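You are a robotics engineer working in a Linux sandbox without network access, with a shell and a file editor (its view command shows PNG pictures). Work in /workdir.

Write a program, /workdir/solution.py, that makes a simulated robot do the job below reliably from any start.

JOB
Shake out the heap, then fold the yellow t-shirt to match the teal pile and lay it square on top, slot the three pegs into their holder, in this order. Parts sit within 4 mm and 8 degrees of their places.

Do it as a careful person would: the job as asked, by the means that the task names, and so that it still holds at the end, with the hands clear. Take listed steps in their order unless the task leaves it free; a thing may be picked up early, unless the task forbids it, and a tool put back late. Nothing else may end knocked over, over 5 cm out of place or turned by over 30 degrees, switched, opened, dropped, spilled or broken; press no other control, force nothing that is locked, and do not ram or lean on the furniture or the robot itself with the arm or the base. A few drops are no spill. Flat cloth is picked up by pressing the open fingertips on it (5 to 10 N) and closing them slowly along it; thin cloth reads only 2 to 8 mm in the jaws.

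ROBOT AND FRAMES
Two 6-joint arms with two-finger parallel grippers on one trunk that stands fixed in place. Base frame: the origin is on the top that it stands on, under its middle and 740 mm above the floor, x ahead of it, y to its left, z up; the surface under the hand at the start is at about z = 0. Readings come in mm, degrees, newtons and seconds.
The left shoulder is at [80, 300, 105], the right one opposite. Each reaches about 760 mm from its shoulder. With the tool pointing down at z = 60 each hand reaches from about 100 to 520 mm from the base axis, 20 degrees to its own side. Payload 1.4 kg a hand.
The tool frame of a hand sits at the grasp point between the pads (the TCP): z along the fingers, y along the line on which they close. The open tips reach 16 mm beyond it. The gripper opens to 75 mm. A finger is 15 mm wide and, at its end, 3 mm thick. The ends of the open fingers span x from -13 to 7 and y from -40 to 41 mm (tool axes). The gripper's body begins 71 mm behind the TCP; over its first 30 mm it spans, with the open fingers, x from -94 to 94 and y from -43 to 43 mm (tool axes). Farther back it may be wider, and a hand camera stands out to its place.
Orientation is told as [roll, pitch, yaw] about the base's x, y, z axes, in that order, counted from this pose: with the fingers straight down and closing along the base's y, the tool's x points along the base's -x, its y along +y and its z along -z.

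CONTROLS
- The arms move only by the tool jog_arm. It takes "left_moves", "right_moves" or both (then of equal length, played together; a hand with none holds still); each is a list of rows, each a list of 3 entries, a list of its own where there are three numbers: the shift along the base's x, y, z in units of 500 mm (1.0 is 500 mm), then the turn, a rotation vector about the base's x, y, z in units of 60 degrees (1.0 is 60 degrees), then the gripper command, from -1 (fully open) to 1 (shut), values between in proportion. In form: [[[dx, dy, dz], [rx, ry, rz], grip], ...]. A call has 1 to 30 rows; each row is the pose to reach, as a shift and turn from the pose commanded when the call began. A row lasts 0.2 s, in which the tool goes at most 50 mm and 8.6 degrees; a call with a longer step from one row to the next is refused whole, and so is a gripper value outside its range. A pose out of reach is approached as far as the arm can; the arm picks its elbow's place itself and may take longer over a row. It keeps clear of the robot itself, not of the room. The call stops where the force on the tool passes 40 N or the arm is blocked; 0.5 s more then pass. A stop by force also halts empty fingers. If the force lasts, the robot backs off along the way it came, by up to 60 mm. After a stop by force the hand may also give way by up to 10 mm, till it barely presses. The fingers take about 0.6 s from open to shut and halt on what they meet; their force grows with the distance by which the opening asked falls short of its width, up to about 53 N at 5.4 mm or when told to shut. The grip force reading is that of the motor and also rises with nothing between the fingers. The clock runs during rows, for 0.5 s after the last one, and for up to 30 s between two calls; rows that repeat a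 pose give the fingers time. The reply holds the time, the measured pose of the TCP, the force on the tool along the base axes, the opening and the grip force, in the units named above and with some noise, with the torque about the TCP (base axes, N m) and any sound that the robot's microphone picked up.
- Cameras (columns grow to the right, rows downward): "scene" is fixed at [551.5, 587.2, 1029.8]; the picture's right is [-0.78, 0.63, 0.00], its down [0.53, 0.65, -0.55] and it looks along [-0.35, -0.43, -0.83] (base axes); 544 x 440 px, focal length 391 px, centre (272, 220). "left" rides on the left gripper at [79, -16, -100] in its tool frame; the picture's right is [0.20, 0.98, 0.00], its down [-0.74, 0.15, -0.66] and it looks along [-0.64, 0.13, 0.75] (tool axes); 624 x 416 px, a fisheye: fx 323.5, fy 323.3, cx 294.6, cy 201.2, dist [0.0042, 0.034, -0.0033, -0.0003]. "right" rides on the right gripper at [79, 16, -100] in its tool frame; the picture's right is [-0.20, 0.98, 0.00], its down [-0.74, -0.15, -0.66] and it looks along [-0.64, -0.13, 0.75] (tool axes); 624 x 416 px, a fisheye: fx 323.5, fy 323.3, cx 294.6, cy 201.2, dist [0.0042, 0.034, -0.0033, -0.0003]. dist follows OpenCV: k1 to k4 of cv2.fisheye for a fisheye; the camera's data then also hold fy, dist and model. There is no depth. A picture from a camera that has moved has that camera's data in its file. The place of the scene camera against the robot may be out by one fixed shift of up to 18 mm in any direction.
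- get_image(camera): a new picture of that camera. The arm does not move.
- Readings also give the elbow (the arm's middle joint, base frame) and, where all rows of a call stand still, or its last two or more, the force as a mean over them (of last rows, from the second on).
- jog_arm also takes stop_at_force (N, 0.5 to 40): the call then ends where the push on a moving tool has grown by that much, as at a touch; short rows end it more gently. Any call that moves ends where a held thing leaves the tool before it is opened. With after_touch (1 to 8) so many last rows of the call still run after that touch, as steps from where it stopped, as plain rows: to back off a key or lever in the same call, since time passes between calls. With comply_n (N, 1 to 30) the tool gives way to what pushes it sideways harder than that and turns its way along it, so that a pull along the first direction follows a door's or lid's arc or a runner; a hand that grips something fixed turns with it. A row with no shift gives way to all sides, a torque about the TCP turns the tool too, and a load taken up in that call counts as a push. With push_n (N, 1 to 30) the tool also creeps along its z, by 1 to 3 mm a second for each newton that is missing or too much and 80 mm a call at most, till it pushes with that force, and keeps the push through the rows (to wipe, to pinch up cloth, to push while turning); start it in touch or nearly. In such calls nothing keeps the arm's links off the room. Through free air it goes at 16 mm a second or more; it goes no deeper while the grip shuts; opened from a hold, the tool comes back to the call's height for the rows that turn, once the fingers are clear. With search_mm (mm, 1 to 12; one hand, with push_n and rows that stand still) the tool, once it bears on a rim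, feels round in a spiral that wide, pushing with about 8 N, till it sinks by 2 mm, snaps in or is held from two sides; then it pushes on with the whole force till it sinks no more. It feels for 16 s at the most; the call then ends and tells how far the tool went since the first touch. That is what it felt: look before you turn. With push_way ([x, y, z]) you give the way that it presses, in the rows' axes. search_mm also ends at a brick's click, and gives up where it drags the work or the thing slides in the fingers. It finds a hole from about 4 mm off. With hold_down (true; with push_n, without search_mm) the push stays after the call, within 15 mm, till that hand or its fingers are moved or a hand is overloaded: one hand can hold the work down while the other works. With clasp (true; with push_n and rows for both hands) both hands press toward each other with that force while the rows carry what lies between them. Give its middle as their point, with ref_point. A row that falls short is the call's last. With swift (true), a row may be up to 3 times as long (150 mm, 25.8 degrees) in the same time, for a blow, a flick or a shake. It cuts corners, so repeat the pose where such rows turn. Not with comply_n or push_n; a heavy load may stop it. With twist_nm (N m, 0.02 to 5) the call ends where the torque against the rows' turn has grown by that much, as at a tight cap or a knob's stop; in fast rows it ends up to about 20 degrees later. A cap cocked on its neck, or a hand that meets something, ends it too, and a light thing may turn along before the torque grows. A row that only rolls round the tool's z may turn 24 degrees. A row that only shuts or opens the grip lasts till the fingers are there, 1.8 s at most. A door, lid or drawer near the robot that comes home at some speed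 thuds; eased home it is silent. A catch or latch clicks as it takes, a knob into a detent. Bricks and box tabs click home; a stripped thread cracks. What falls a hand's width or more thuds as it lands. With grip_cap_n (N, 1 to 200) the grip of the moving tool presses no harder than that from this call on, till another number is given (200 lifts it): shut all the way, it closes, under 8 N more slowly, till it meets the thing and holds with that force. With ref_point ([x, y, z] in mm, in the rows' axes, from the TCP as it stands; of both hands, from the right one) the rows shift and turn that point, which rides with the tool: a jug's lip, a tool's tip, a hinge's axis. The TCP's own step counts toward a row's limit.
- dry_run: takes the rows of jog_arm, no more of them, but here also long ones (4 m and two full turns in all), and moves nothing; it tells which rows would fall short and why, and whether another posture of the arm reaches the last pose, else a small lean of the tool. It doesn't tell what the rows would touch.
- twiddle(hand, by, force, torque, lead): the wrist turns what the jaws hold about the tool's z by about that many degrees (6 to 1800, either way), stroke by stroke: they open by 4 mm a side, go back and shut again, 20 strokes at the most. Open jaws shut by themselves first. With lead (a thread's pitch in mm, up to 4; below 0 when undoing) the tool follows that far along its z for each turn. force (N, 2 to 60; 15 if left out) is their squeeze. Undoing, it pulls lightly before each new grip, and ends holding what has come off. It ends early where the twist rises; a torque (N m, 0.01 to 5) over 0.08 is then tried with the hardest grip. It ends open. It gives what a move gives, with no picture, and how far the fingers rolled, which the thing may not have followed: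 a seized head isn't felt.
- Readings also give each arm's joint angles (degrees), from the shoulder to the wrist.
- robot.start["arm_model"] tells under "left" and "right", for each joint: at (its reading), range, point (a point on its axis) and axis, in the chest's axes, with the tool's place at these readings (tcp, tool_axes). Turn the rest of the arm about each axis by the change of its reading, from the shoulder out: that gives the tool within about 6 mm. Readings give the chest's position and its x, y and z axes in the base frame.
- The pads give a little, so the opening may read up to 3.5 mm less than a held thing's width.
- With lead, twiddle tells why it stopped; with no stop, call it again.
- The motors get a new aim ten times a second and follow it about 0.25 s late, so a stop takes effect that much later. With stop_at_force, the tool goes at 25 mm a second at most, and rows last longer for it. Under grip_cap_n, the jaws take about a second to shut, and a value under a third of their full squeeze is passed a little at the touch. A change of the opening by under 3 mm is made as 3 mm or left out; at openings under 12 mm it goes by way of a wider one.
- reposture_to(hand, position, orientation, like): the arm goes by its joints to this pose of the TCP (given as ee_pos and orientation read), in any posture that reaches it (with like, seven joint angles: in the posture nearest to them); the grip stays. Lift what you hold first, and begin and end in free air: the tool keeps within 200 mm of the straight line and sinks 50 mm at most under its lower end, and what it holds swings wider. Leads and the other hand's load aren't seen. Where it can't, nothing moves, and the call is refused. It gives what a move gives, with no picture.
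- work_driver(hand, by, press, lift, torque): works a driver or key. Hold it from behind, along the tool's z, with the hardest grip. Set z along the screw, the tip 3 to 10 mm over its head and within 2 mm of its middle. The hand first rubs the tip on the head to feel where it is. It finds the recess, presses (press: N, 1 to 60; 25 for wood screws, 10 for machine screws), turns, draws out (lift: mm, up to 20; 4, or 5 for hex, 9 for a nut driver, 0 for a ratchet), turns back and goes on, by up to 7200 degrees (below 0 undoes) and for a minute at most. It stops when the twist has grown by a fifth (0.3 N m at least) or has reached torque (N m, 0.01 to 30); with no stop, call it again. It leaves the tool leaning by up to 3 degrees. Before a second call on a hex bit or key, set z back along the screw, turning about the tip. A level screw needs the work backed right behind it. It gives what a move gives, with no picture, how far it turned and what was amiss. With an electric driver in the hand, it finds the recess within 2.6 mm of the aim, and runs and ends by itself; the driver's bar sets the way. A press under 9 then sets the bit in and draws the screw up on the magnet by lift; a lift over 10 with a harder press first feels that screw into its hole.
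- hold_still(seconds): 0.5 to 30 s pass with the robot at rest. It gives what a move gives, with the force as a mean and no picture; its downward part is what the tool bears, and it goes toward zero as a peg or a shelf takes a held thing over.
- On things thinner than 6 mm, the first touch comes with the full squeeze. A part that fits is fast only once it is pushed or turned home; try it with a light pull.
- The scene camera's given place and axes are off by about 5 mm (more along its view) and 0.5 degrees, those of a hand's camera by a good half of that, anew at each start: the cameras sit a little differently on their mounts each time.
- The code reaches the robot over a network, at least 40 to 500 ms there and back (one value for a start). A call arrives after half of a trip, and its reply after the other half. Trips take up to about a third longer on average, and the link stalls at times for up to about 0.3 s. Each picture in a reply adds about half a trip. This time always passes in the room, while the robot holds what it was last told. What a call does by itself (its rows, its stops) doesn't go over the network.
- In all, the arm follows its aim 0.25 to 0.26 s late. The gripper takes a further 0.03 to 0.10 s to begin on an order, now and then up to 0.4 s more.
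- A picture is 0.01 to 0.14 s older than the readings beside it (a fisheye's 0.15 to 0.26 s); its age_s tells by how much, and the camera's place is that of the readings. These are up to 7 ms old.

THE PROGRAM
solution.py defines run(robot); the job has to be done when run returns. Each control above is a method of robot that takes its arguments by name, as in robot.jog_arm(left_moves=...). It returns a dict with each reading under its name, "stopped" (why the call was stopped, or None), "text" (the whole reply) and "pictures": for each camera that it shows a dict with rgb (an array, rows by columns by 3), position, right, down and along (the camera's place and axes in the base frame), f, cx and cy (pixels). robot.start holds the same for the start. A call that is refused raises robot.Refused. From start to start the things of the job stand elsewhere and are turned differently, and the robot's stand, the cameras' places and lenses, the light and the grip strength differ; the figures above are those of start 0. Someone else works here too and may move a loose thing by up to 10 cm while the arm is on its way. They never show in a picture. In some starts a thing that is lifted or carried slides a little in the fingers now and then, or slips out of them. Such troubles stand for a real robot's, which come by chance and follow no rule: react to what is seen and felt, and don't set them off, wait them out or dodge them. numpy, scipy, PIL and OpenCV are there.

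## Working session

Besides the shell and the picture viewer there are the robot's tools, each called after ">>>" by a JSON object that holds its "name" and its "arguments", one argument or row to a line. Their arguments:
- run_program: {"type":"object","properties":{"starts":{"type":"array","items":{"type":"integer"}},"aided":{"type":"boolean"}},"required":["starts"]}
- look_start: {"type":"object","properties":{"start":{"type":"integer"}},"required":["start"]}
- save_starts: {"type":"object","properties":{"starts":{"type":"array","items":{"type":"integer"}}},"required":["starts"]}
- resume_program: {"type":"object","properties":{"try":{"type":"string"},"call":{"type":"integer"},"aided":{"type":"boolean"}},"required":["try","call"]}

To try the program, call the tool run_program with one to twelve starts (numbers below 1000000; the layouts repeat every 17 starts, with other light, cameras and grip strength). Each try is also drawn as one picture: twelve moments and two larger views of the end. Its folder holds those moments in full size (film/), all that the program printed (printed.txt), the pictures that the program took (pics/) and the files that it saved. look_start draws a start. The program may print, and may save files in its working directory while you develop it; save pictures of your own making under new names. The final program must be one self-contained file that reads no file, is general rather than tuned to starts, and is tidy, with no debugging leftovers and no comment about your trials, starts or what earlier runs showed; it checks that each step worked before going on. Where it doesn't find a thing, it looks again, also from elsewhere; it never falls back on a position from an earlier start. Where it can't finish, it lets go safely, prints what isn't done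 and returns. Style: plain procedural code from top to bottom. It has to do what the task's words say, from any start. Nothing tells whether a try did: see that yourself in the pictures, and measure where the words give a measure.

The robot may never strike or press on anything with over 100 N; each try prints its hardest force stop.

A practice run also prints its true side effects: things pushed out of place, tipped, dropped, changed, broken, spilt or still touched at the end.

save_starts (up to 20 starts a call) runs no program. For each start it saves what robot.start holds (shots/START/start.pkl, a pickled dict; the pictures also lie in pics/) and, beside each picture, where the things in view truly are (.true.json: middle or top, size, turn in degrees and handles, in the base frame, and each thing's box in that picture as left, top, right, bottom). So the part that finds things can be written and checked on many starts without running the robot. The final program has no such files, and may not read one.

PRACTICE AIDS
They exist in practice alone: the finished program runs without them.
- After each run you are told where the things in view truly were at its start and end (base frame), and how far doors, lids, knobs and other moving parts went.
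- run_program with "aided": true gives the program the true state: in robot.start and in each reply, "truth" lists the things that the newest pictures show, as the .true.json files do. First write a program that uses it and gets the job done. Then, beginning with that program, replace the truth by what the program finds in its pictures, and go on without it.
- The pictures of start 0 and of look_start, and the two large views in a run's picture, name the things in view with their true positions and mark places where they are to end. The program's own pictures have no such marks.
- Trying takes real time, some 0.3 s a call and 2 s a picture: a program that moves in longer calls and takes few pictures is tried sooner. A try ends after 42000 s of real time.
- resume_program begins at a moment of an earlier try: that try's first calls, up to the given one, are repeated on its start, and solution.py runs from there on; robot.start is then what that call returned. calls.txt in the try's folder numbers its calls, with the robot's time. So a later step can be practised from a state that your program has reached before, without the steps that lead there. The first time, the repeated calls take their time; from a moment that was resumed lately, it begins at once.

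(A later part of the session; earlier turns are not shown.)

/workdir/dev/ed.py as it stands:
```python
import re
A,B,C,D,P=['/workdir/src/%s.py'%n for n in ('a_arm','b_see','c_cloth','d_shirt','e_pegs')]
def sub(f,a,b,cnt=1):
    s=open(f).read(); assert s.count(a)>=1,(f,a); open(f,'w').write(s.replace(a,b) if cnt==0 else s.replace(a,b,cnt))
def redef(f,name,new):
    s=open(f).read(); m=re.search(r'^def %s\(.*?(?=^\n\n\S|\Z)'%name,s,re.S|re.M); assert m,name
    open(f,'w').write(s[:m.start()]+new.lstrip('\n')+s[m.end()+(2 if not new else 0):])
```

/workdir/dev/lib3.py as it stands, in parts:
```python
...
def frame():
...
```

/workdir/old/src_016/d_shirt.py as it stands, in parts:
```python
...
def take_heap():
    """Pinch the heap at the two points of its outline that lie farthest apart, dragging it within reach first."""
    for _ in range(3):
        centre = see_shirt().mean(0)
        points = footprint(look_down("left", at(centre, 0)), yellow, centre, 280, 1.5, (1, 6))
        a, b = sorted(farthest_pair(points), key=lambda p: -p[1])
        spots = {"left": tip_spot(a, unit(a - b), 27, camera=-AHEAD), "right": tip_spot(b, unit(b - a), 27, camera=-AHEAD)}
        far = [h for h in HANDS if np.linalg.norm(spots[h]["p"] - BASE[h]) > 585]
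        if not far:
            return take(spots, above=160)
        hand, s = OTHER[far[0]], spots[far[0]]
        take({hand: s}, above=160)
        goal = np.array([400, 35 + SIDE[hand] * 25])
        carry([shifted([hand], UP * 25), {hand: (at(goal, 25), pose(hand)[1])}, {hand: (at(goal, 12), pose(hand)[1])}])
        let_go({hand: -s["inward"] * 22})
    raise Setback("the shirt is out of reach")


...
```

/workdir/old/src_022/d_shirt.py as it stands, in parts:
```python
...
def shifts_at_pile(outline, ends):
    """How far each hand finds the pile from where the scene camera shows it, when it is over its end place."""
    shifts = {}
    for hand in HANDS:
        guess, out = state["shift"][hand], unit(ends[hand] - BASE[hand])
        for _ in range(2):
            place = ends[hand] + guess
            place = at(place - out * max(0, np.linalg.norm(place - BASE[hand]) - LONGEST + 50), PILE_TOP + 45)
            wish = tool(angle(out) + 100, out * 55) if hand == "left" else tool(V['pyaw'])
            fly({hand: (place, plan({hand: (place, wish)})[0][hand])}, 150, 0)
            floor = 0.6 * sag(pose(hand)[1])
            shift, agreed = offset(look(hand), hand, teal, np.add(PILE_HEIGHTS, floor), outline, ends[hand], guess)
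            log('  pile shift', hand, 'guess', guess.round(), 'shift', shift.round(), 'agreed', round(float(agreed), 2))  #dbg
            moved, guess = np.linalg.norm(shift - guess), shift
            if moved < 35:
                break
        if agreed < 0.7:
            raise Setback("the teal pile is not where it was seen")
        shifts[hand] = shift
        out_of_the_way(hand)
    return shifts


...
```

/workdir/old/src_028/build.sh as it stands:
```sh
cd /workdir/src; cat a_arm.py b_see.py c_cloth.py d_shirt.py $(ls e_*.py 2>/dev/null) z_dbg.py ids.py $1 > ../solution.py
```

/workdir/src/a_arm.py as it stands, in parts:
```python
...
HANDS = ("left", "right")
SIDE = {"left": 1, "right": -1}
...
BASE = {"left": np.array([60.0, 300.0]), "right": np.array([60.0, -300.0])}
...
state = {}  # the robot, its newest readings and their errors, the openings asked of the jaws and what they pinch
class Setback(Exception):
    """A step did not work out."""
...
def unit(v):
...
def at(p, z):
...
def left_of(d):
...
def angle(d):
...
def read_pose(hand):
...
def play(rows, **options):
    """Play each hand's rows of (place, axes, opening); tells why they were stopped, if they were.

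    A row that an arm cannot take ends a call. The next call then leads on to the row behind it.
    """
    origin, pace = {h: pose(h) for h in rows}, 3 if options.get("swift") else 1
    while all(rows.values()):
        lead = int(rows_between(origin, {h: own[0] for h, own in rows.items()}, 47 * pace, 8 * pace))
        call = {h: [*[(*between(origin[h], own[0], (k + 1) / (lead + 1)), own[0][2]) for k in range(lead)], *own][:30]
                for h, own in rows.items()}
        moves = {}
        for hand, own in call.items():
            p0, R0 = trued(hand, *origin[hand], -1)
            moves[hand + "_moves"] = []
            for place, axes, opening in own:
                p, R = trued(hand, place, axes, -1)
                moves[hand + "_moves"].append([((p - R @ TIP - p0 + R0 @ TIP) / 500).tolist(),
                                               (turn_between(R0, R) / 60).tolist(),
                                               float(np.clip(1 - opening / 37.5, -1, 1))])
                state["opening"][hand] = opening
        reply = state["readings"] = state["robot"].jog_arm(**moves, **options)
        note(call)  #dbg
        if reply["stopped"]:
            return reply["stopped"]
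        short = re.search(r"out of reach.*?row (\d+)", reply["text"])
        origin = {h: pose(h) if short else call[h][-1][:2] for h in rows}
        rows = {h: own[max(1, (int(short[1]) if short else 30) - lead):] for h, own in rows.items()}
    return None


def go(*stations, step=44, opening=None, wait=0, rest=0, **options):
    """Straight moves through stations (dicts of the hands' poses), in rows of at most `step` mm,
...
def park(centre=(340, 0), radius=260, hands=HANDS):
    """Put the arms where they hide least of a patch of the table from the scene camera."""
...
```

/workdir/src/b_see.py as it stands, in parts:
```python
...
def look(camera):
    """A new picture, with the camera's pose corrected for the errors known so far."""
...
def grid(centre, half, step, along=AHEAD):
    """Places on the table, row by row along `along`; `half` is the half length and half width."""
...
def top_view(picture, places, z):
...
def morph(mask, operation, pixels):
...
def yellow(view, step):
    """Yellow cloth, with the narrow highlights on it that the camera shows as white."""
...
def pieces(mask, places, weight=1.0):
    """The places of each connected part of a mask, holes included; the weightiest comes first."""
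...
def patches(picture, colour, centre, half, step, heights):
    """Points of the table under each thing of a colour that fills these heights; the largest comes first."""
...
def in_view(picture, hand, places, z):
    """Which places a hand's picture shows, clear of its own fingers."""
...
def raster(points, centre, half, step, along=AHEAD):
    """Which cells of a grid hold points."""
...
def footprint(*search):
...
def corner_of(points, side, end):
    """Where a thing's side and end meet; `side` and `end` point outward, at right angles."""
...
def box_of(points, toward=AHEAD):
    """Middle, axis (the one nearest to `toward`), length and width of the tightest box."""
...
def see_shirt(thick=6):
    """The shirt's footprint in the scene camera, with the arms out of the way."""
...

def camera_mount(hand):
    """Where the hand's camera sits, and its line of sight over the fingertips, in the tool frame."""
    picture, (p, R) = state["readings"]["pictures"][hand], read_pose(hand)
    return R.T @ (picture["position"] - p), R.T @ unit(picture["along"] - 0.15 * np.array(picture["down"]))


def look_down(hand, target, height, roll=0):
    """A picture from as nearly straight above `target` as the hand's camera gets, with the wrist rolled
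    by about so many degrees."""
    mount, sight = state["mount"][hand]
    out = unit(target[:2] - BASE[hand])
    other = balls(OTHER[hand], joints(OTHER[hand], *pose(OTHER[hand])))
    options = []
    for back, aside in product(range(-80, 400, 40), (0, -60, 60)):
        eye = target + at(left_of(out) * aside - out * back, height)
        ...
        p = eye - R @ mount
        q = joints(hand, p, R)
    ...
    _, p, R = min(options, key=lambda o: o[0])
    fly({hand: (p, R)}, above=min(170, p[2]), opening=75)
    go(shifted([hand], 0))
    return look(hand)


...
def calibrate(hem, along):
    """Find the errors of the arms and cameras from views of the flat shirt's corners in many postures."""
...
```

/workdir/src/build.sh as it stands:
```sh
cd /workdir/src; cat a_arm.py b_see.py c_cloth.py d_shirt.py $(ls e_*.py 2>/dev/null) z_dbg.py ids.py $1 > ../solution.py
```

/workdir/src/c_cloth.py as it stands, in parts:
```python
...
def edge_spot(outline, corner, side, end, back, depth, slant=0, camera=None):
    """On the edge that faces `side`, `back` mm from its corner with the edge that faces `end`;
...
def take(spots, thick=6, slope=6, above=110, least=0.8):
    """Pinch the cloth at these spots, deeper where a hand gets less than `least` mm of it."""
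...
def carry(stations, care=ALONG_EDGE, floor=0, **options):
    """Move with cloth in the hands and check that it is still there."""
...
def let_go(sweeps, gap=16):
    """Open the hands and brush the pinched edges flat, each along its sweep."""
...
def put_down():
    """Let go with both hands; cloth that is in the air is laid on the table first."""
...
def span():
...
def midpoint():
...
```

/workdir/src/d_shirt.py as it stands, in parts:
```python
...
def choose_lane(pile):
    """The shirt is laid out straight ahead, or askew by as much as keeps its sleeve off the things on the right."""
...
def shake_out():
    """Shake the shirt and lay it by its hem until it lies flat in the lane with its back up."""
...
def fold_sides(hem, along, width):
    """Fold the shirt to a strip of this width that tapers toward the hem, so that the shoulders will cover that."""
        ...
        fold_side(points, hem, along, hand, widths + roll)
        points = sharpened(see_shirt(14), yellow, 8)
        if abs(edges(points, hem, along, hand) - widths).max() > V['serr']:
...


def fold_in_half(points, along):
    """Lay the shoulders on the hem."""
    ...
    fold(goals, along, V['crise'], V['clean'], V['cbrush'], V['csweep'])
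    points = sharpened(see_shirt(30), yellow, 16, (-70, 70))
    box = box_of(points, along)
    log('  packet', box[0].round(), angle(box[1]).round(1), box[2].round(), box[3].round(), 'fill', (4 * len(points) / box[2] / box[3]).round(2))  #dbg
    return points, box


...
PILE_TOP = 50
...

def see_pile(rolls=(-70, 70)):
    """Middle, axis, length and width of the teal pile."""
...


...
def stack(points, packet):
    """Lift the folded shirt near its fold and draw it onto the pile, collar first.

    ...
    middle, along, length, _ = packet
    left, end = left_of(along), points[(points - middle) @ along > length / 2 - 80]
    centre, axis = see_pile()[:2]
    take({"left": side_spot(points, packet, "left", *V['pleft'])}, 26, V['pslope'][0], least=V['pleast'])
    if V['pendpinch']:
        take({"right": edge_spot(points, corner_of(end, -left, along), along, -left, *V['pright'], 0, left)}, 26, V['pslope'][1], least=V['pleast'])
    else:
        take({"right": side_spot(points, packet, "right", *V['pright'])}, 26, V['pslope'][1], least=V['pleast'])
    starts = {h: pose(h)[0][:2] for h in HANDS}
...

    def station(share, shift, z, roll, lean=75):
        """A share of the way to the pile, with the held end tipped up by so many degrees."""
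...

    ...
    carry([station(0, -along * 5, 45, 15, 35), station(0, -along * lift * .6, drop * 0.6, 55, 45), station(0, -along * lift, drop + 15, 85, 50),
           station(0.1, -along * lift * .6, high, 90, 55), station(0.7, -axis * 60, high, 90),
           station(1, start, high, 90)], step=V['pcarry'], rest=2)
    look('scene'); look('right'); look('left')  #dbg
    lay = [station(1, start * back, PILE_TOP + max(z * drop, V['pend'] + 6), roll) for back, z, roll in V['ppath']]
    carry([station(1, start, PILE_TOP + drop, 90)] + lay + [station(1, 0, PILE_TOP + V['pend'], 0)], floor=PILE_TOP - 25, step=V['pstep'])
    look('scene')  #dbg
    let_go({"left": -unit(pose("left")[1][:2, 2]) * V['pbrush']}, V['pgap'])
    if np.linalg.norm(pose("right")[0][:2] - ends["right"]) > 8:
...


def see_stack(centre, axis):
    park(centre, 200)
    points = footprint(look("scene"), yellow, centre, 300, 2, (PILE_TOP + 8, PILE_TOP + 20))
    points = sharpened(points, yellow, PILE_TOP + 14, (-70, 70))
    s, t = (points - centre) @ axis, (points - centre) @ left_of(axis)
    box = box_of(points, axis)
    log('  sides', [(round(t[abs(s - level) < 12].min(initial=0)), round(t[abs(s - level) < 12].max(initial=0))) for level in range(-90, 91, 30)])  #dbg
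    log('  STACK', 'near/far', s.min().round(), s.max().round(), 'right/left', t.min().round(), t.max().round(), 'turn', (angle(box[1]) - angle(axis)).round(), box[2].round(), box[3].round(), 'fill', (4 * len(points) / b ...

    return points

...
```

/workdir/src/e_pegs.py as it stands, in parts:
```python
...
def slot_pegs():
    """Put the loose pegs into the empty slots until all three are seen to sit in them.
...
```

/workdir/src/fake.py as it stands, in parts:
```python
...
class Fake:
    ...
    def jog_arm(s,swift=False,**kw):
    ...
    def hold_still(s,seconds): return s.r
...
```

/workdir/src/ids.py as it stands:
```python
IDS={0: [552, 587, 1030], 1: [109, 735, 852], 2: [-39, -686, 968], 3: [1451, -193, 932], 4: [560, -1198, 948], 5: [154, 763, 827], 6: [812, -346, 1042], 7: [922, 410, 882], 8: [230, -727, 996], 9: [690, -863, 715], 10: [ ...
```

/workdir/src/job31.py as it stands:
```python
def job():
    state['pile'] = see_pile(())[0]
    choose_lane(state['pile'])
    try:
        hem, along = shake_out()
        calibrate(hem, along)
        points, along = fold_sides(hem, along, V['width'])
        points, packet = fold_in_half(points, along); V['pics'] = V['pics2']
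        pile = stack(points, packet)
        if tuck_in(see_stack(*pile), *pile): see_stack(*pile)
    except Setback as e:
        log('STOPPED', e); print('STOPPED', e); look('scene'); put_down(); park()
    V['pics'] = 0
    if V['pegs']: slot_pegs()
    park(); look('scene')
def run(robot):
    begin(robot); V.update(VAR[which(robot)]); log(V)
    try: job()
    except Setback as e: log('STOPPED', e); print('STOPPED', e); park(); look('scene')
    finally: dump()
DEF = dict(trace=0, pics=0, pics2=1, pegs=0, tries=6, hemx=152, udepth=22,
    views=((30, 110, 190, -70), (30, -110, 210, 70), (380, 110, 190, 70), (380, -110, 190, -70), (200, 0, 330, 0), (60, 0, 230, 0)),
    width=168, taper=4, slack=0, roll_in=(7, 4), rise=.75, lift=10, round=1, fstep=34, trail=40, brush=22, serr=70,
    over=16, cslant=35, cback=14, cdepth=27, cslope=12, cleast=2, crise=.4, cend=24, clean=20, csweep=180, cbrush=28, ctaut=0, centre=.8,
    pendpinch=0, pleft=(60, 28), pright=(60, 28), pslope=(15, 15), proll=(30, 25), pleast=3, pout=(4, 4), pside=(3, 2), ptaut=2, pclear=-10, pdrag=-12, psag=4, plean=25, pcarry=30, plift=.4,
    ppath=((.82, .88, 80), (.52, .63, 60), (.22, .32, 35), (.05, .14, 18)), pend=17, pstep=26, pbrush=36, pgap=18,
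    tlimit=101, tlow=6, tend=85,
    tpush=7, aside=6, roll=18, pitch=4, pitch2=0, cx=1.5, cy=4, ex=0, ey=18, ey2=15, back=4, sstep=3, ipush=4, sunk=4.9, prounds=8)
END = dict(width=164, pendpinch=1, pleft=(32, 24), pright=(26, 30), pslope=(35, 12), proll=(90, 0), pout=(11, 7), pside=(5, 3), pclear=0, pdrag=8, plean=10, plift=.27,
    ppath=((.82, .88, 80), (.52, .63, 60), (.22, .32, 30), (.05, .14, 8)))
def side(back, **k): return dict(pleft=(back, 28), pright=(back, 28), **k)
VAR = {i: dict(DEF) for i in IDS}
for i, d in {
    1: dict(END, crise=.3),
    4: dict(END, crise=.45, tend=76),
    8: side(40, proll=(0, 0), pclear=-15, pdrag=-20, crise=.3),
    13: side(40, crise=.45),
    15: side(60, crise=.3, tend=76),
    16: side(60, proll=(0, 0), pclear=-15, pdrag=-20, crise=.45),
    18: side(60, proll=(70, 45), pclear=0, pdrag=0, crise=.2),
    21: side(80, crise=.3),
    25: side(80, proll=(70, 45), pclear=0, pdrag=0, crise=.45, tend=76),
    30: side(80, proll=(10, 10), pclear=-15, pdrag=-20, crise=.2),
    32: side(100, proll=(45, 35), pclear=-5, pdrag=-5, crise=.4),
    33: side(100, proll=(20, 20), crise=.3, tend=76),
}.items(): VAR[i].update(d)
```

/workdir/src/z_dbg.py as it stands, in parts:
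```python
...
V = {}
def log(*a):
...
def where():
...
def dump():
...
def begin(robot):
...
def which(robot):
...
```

View /tmp/p.jpg

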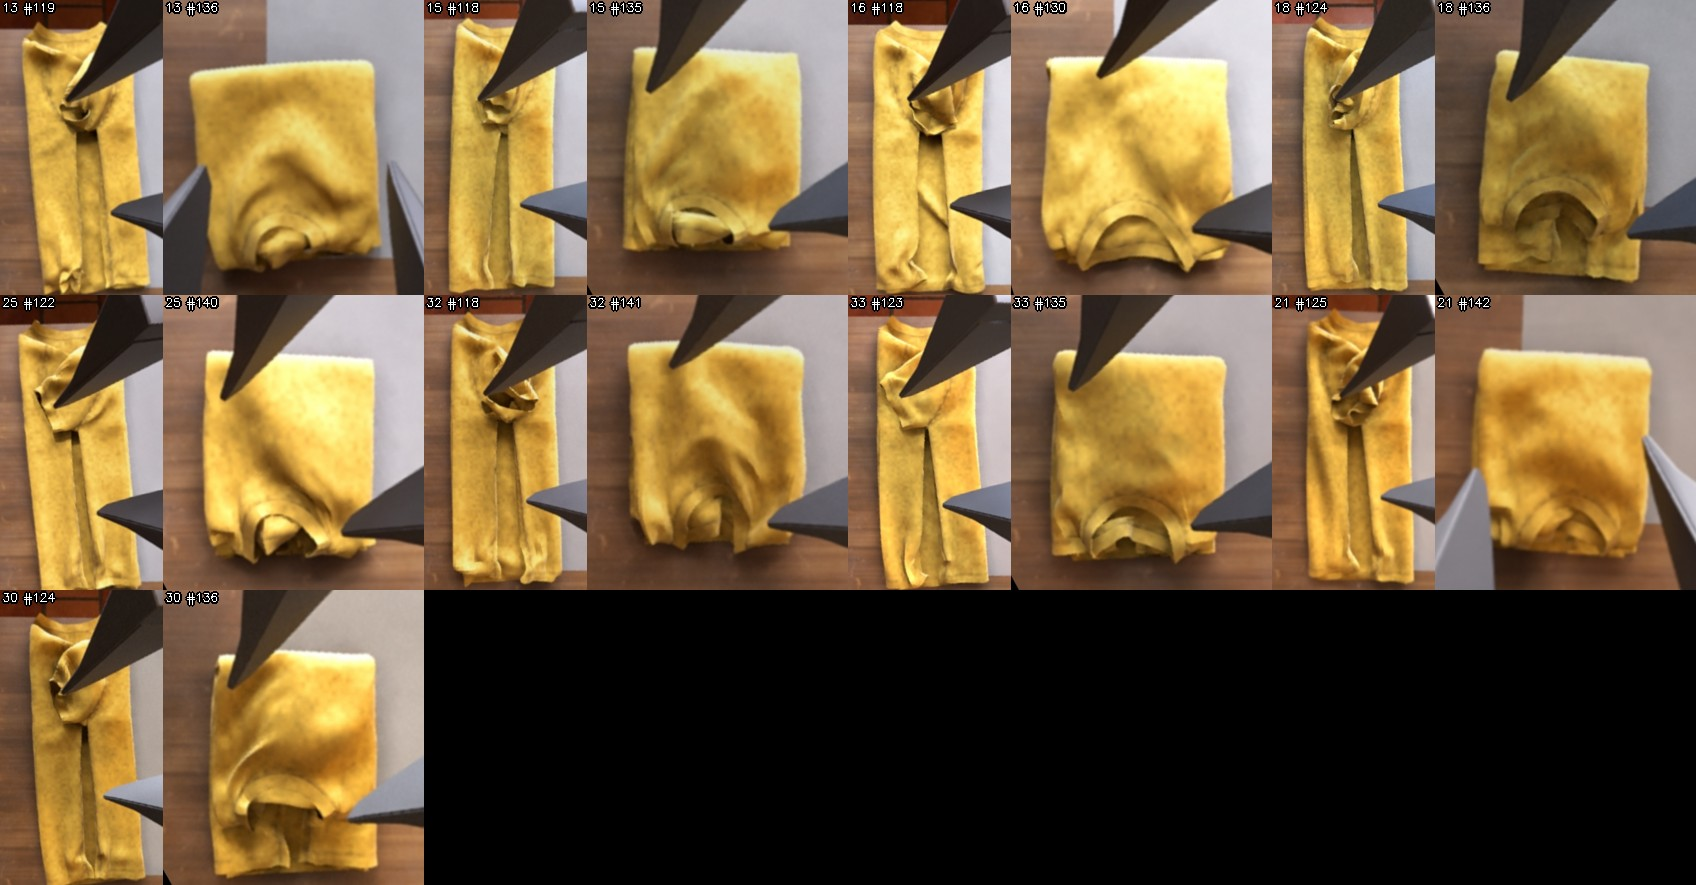

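```bash
cd /workdir; mkdir -p old/src_031; cp src/*.py old/src_031/; python - <<'E'
import sys; sys.path.insert(0,'dev')
from ed import *
sub(A,'''        reply = state["readings"] = state["robot"].jog_arm(**moves, **options)
''','''        try:
            reply = state["readings"] = state["robot"].jog_arm(**moves, **options)
        except state["robot"].Refused as refusal:
            state["readings"] = state["robot"].hold_still(seconds=0.5)
            log('REFUSED', refusal)  #dbg
            return str(refusal)
''')
redef(B,'camera_mount','''
def camera_mount(hand):
    """Where the hand's camera sits, and its axes (right, down, along) as rows, in the tool frame."""
    picture, (p, R) = state["readings"]["pictures"][hand], read_pose(hand)
    return R.T @ (picture["position"] - p), np.array([picture[name] for name in ("right", "down", "along")]) @ R
''')
sub(B,'''def look_down(hand, target, height, roll=0):
    """A picture from as nearly straight above `target` as the hand's camera gets, with the wrist rolled
    by about so many degrees."""
    mount, sight = state["mount"][hand]
    out = unit(target[:2] - BASE[hand])
''','''def look_down(hand, target, height, roll=0, beside=False):
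    """A picture from as nearly straight above `target` as the hand's camera gets, with the wrist rolled
    by about so many degrees. The target shows between the open fingers, or beside the nearly shut ones."""
    mount, axes = state["mount"][hand]
    sight, out = unit(([0.7, -0.18, 1] if beside else [0, -0.15, 1]) @ axes), unit(target[:2] - BASE[hand])
''')
sub(B,'above=min(170, p[2]), opening=75)','above=min(170, p[2]), opening=13 if beside else 75)')
redef(B,'sharpened','''
def sharpened(points):
    """The shirt's footprint from the scene camera, corrected wherever the right hand's camera sees it from above."""
    centre, z = box_of(points)[0], 8
    picture, places, rough = look_down("right", at(centre, z), 330), grid(centre, 280, 2), raster(points, centre, 280, 2)
    close = yellow(top_view(picture, places, z), 2) & morph(rough, cv2.MORPH_DILATE, 41)
    found = pieces(np.where(in_view(picture, "right", places, z), close, rough), places)
    if not found or len(found[0]) < 0.6 * len(points):
        raise Setback("the cloth is not where it was seen")
    return found[0]


def see_folded(colour, centre, z):
    """The footprint of a folded shirt as the right hand sees it from high above, and that picture."""
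    picture = look_down("right", at(centre, z), 400, beside=True)
    points = footprint(picture, colour, centre, 200, 2, (z,))
    if len(points) < 5000:
        raise Setback("the cloth is not where it was seen")
    return points, picture


def outline_of(points, centre, axis):
    """How far a folded shirt's edges lie from a centre, ahead along the axis, left, behind and right;
    and by how much anything sticks out beyond each."""
    edges, tips = [], []
    for out in (axis, left_of(axis), -axis, -left_of(axis)):
        s, bands = (points - centre) @ out, np.round((points - centre) @ left_of(out) / 8)
        profile = [s[bands == band].max() for band in np.unique(bands)]
        edges.append(np.percentile(profile, 65))
        tips.append(max(profile))
    return np.array(edges), np.subtract(tips, edges)
''')
sub(C,'''    for _ in range(2):
        stopped = go(*route''','''    for _ in range(3):
        stopped = go(*route''')
sub(D,"sharpened(see_shirt(14), yellow, 8)","sharpened(see_shirt(14))")
sub(D,"""    points = sharpened(see_shirt(30), yellow, 16, (-70, 70))
    box = box_of(points, along)
""","""    points = see_folded(yellow, box_of(see_shirt(30))[0], 14)[0]
    box = box_of(points, along)
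    log('  outline', *map(np.round, outline_of(points, *box[:2])))  #dbg
""")
redef(D,'see_pile','''
def find_pile():
    """Roughly where the scene camera shows the teal pile."""
    for radius in (200, 300):
        park((300, -400), radius)
        points = footprint(look("scene"), teal, (300, -400), 330, 2, (12, PILE_TOP))
        if len(points) > 6000:
            log('  pile scene', *[np.round(v, 2) for v in box_of(points)])  #dbg
            return box_of(points)[0]
    raise Setback("the teal pile is not in sight")


def see_pile():
    """Middle, axis, length and width of the teal pile."""
    state["pile"] = find_pile()
    points = see_folded(teal, state["pile"], PILE_TOP - 12)[0]
    box = box_of(points)
    log('  pile hand', box[0].round(), angle(box[1]).round(1), box[2].round(), box[3].round(), *map(np.round, outline_of(points, *box[:2])))  #dbg
    return box
''')
redef(D,'tuck_in','')
redef(D,'see_stack','''
def see_stack(centre, axis):
    points, picture = see_folded(yellow, state["pile"], PILE_TOP + 8)
    box = box_of(points, axis)
    pile = np.vstack(patches(picture, teal, centre, 250, 2, (PILE_TOP - 12,)) + [centre])
    log('  STACK', 'box', ((box[0] - centre) @ np.column_stack([axis, left_of(axis)])).round(), 'turn', (angle(box[1]) - angle(axis)).round(), box[2].round(), box[3].round(), 'fill', (4 * len(points) / box[2] / box[3]).round(2),
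        'edges', *map(np.round, outline_of(points, centre, axis)), 'own', outline_of(points, *box[:2])[1].round(), 'teal', sum(outline_of(pile, centre, axis)).round())  #dbg
    return points
''')
sub(D,'''    left, end = left_of(along), points[(points - middle) @ along > length / 2 - 80]
''','''    left, end = left_of(along), points[(points - middle) @ along > length / 2 - 80]
''')
sub(D,'''    if V['pendpinch']:
        take({"right": edge_spot(points, corner_of(end, -left, along), along, -left, *V['pright'], 0, left)}, 26, V['pslope'][1], least=V['pleast'])
    else:
        take({"right"''','''    take({"right"''')
sub(D,'''           station(0.1, -along * lift * .6, high, 90, 55), station(0.7, -axis * 60, high, 90),
           station(1, start, high, 90)], step=V['pcarry'], rest=2)
    look('scene'); look('right'); look('left')  #dbg
''','''           station(0.1, -along * lift * .6, high, 90, 55)], step=V['pcarry'])
    carry([station(0.7, -axis * 60, high, 90), station(1, start, high, 90)], step=V['pcarry'], rest=2)
    look('scene')  #dbg
''')
sub(D,'''    look('scene')  #dbg
    let_go({"left"''','''    let_go({"left"''')
E
grep -n "^def stack" -A46 src/d_shirt.py; grep -n "sharpened\|see_pile" src/[a-e]_*.py
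```

```text
326:def stack(points, packet):
327-    """Lift the folded shirt near its fold and draw it onto the pile, collar first.
328-
329-    The left hand holds it from the side, so that it reaches the pile, and rolls with it.
330-    """
331-    middle, along, length, _ = packet
332-    left, end = left_of(along), points[(points - middle) @ along > length / 2 - 80]
333-    centre, axis = see_pile()[:2]
334-    take({"left": side_spot(points, packet, "left", *V['pleft'])}, 26, V['pslope'][0], least=V['pleast'])
335-    take({"right": side_spot(points, packet, "right", *V['pright'])}, 26, V['pslope'][1], least=V['pleast'])
336-    starts = {h: pose(h)[0][:2] for h in HANDS}
337-    corners = [corner_of(end, side * left, along) for side in (1, -1)]
338-    aside = (np.mean(corners, 0) - middle) @ left
339-    ends = {h: centre + axis * ((p - middle) @ along + V['pout'][h == 'right']) + left_of(axis) * ((p - middle) @ left - aside + SIDE[h] * V['ptaut'] + V['pside'][1])
340-            for h, p in starts.items()}
341-    hang = length / 2 + (midpoint() - middle) @ along
342-    log('  stack', {h: (starts[h].round(), ends[h].round(), reading(h, 'grip_width')) for h in HANDS}, 'span', span().round(), 'hang', round(hang), 'aside', aside.round())  #dbg
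343-
344-    def station(share, shift, z, roll, lean=75):
345-        """A share of the way to the pile, with the held end tipped up by so many degrees."""
346-        places = within_reach({h: at(starts[h] + (ends[h] - starts[h]) * share + shift,
347-                                     z + V['psag'] * (h == "left") * share) for h in HANDS})
348-        swing = turn(UP, share * (angle(axis) - angle(along)))
349-        leans = {"left": -left * lean, "right": state["grip"]["right"]["inward"] * V['plean']}
350-        return {h: (places[h], follow(h, swing @ turn(at(left, 0), -min(roll, V['proll'][h == "right"])), leans[h])) for h in HANDS}
351-
352-    lift, start, drop = V['plift'] * hang, left_of(axis) * V['pside'][0] - axis * (hang + V['pdrag']), hang + V['pclear']
353-    high = PILE_TOP + drop + 25
354-    carry([station(0, -along * 5, 45, 15, 35), station(0, -along * lift * .6, drop * 0.6, 55, 45), station(0, -along * lift, drop + 15, 85, 50),
355-           station(0.1, -along * lift * .6, high, 90, 55)], step=V['pcarry'])
356-    carry([station(0.7, -axis * 60, high, 90), station(1, start, high, 90)], step=V['pcarry'], rest=2)
357-    look('scene')  #dbg
358-    lay = [station(1, start * back, PILE_TOP + max(z * drop, V['pend'] + 6), roll) for back, z, roll in V['ppath']]
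359-    carry([station(1, start, PILE_TOP + drop, 90)] + lay + [station(1, 0, PILE_TOP + V['pend'], 0)], floor=PILE_TOP - 25, step=V['pstep'])
360-    let_go({"left": -unit(pose("left")[1][:2, 2]) * V['pbrush']}, V['pgap'])
361-    if np.linalg.norm(pose("right")[0][:2] - ends["right"]) > 8:
362-        carry([{"right": (at(ends["right"], PILE_TOP + V['pend']), pose("right")[1])}], step=15)
363-    let_go({"right": -state["grip"]["right"]["inward"] * V['pbrush']}, V['pgap'])
364-    out_of_the_way("left")
365-    return centre, axis
366-
367-
368-def see_stack(centre, axis):
369-    points, picture = see_folded(yellow, state["pile"], PILE_TOP + 8)
370-    box = box_of(points, axis)
371-    pile = np.vstack(patches(picture, teal, centre, 250, 2, (PILE_TOP - 12,)) + [centre])
372-    log('  STACK', 'box', ((box[0] - centre) @ np.column_stack([axis, left_of(axis)])).round(), 'turn', (angle(box[1]) - angle(axis)).round(), box[2].round(), box[3].round(), 'fill', (4 * len(points) / box[2] / box[3]).round(2),
src/b_see.py:203:def sharpened(points):
src/d_shirt.py:249:        points = sharpened(see_shirt(14))
src/d_shirt.py:292:def see_pile():
src/d_shirt.py:333:    centre, axis = see_pile()[:2]
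```

```bash
cd /workdir; for s in 8 13 15 16 18 21 25 30 32 33; do echo "$s $(awk '/peeking left/{f=1} f&&/refine|snap/{print} /stack \{/{exit}' runs/031_start$s/log.txt | sed 's/guess \[[^]]*\]//; s/refine//' | tr '\n' ' ' | sed 's/  */ /g')"; done
```

```text
8  left [302. 99.] shift [ 2. -2.] agreed 0.97 snap -4 right [298. -66.] shift [5. 0.] agreed 0.97 snap -3 
13  left [310. 85.] shift [ 5. -2.] agreed 0.97 snap -2 right [324. -94.] shift [-2. 0.] agreed 0.97 snap 0 
15  left [275. 85.] shift [0. 2.] agreed 0.98 snap 0 right [272. -87.] shift [2. 8.] agreed 0.98 snap -2 
16  left [284. 86.] shift [2. 0.] agreed 0.97 snap -3 right [282. -94.] shift [8. 5.] agreed 0.97 snap -3 
18  left [274. 74.] shift [-8. 2.] agreed 0.98 snap -3 right [248. -83.] shift [2. 0.] agreed 0.96 snap -1 
21  left [260. 58.] shift [5. 0.] agreed 0.97 snap -3 right [ 249. -117.] shift [5. 5.] agreed 0.96 snap -2 
25  left [252. 85.] shift [ 2. -2.] agreed 0.98 snap -2 right [249. -85.] shift [0. 0.] agreed 0.99 snap -2 
30  left [234. 64.] shift [5. 0.] agreed 0.98 snap -2 right [ 236. -101.] shift [ 2. -2.] agreed 0.95 snap -2 
32  left [255. 84.] shift [-2. 2.] agreed 0.97 snap -3 right [251. -88.] shift [-10. 0.] agreed 0.95 snap 0 
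33  left [232. 81.] shift [8. 0.] agreed 0.98 snap -1 right [227. -91.] shift [0. 5.] agreed 0.99 snap -2 
```

```bash
cd /workdir; python - <<'E'
import sys; sys.path.insert(0,'dev')
from ed import *
sub(D,'''    corners = [corner_of(end, side * left, along) for side in (1, -1)]
    aside = (np.mean(corners, 0) - middle) @ left
    ends = {h: centre + axis * ((p - middle) @ along + V['pout'][h == 'right']) + left_of(axis) * ((p - middle) @ left - aside + SIDE[h] * V['ptaut'] + V['pside'][1])
            for h, p in starts.items()}
    hang = length / 2 + (midpoint() - middle) @ along
''','''    ahead = (midpoint() - middle) @ along
    aside = (midpoint() - np.mean([corner_of(end, side * left, along) for side in (1, -1)], 0)) @ left + V['pside'][1]
    ends = {h: centre + axis * (ahead + V['pout'][h == 'right']) + left_of(axis) * (aside + SIDE[h] * (span() / 2 + V['ptaut']))
            for h in HANDS}
    hang = length / 2 + ahead
''')
E
python - <<'E'
s=open('/workdir/src/job31.py').read()
d=s[s.index("DEF = dict"):s.index("END = dict")]
d=d.replace("pegs=0, tries=6","pegs=1, tries=7").replace("pics2=1","pics2=0").replace("over=16","over=32").replace("crise=.4,","crise=.38,").replace("pout=(4, 4), pside=(3, 2)","pout=(14, 3), pside=(10, 1)").replace("pendpinch=0, ","").replace("    tlimit=101, tlow=6, tend=85,\n","")
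open('/workdir/src/job32.py','w').write('''def job():
    state['pile'] = find_pile()
    choose_lane(state['pile'])
    try:
        hem, along = shake_out()
        calibrate(hem, along)
        points, along = fold_sides(hem, along, V['width'])
        points, packet = fold_in_half(points, along); V['pics'] = V['pics2']
        pile = stack(points, packet)
        see_stack(*pile); park(pile[0], 200); look('scene')
    except Setback as e:
        log('STOPPED', e); print('STOPPED', e); look('scene'); put_down(); park()
    V['pics'] = 0
    if V['pegs']: slot_pegs()
    park(); look('scene')
def run(robot):
    begin(robot); V.update(VAR[which(robot)]); log(V)
    try: job()
    except Setback as e: log('STOPPED', e); print('STOPPED', e); park(); look('scene')
    finally: dump()
'''+d+'''def side(back, **k): return dict(pleft=(back, 28), pright=(back, 28), **k)
VAR = {i: dict(DEF) for i in IDS}
HIGH = dict(pclear=-3, pdrag=-3)
for i, d in {
    0: side(58, over=26, cleast=1.5),
    2: side(68, over=40, cleast=1.5, **HIGH),
    3: side(58, over=40, cdepth=30, ctaut=3),
    5: side(68, over=26, cdepth=30),
    6: side(58, over=26, cleast=1.5, ctaut=3, **HIGH),
    9: side(68, over=40, cleast=1.5, ctaut=3),
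    11: side(58, over=40, cdepth=30, **HIGH),
    14: side(68, over=26, cdepth=30, ctaut=3, **HIGH),
    12: side(58, over=40, cleast=1.5),
    1: side(68, over=26, cleast=1.5, ctaut=3),
    4: side(58, over=26, cdepth=30, ctaut=3, **HIGH),
    13: side(68, over=40, cdepth=30, **HIGH),
}.items(): VAR[i].update(d)
''')
E
sh src/build.sh job32.py; python src/fake.py 0 2 12 2>&1 | cut -c1-400; grep "STACK\|pile hand\|outline\|packet\|stack {" /tmp/fk/log.txt
```

```text
calibration errors [1 1 0] [1 1 0] [1 0 0] [1 1 0] [ 0  0 -1] [0 1 0] [ 1  1 -1] [0 0 2] [0 0 2] [0 0 2] [0 0 2] [0 0 1] [ 0 -1  1] [0 0 2]
END 0 281.6 cpu 18 bad [] gap [(221.0, 24, 58, 53)]
calibration errors [ 0 -1  0] [ 0 -1  0] [-1  0  0] [ 0 -1  0] [0 0 0] [-1 -1  0] [-2 -1  1] [ 0  0 -1] [ 0  0 -1] [0 0 0] [ 0  0 -1] [0 1 0] [0 1 1] [0 0 0]
END 2 294.6 cpu 19 bad [] gap [(80.5, 41, 43, 110), (159.5, 25, 61, 109), (229.9, 20, 65, 61), (270.4, 20, 70, 117)]
calibration errors [ 0 -2  2] [-1 -2  3] [-2 -1  2] [ 0 -3  3] [-1 -2  2] [ 0 -2  2] [-3 -2  4] [-1 -1  1] [ 0 -1  2] [ 0 -2  1] [-1 -2  1] [-1 -3 -2] [-3 -2  0] [-2  1  1]
END 12 256.0 cpu 16 bad [] gap [(200.1, 44, 48, 59)]
  outline [114.  93. 114.  93.] [0. 1. 1. 1.]
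  packet [233.  33.] 10.4 229.0 187.0 fill 0.99
  pile hand [ 283. -322.] 2.1 235.0 193.0 [117.  96. 117.  96.] [1. 1. 1. 1.]
  stack {'left': (array([278., 104.]), array([ 354., -254.]), 4.9), 'right': (array([304., -19.]), array([ 348., -384.]), 4.9)} span 125.0 hang 174 aside 0.0
  STACK box [0. 0.] turn -0.0 233.0 194.0 fill 0.99 edges [116.  97. 116.  96.] [1. 1. 1. 1.] own [1. 1. 1. 1.] teal [0. 0. 0. 0.]
```

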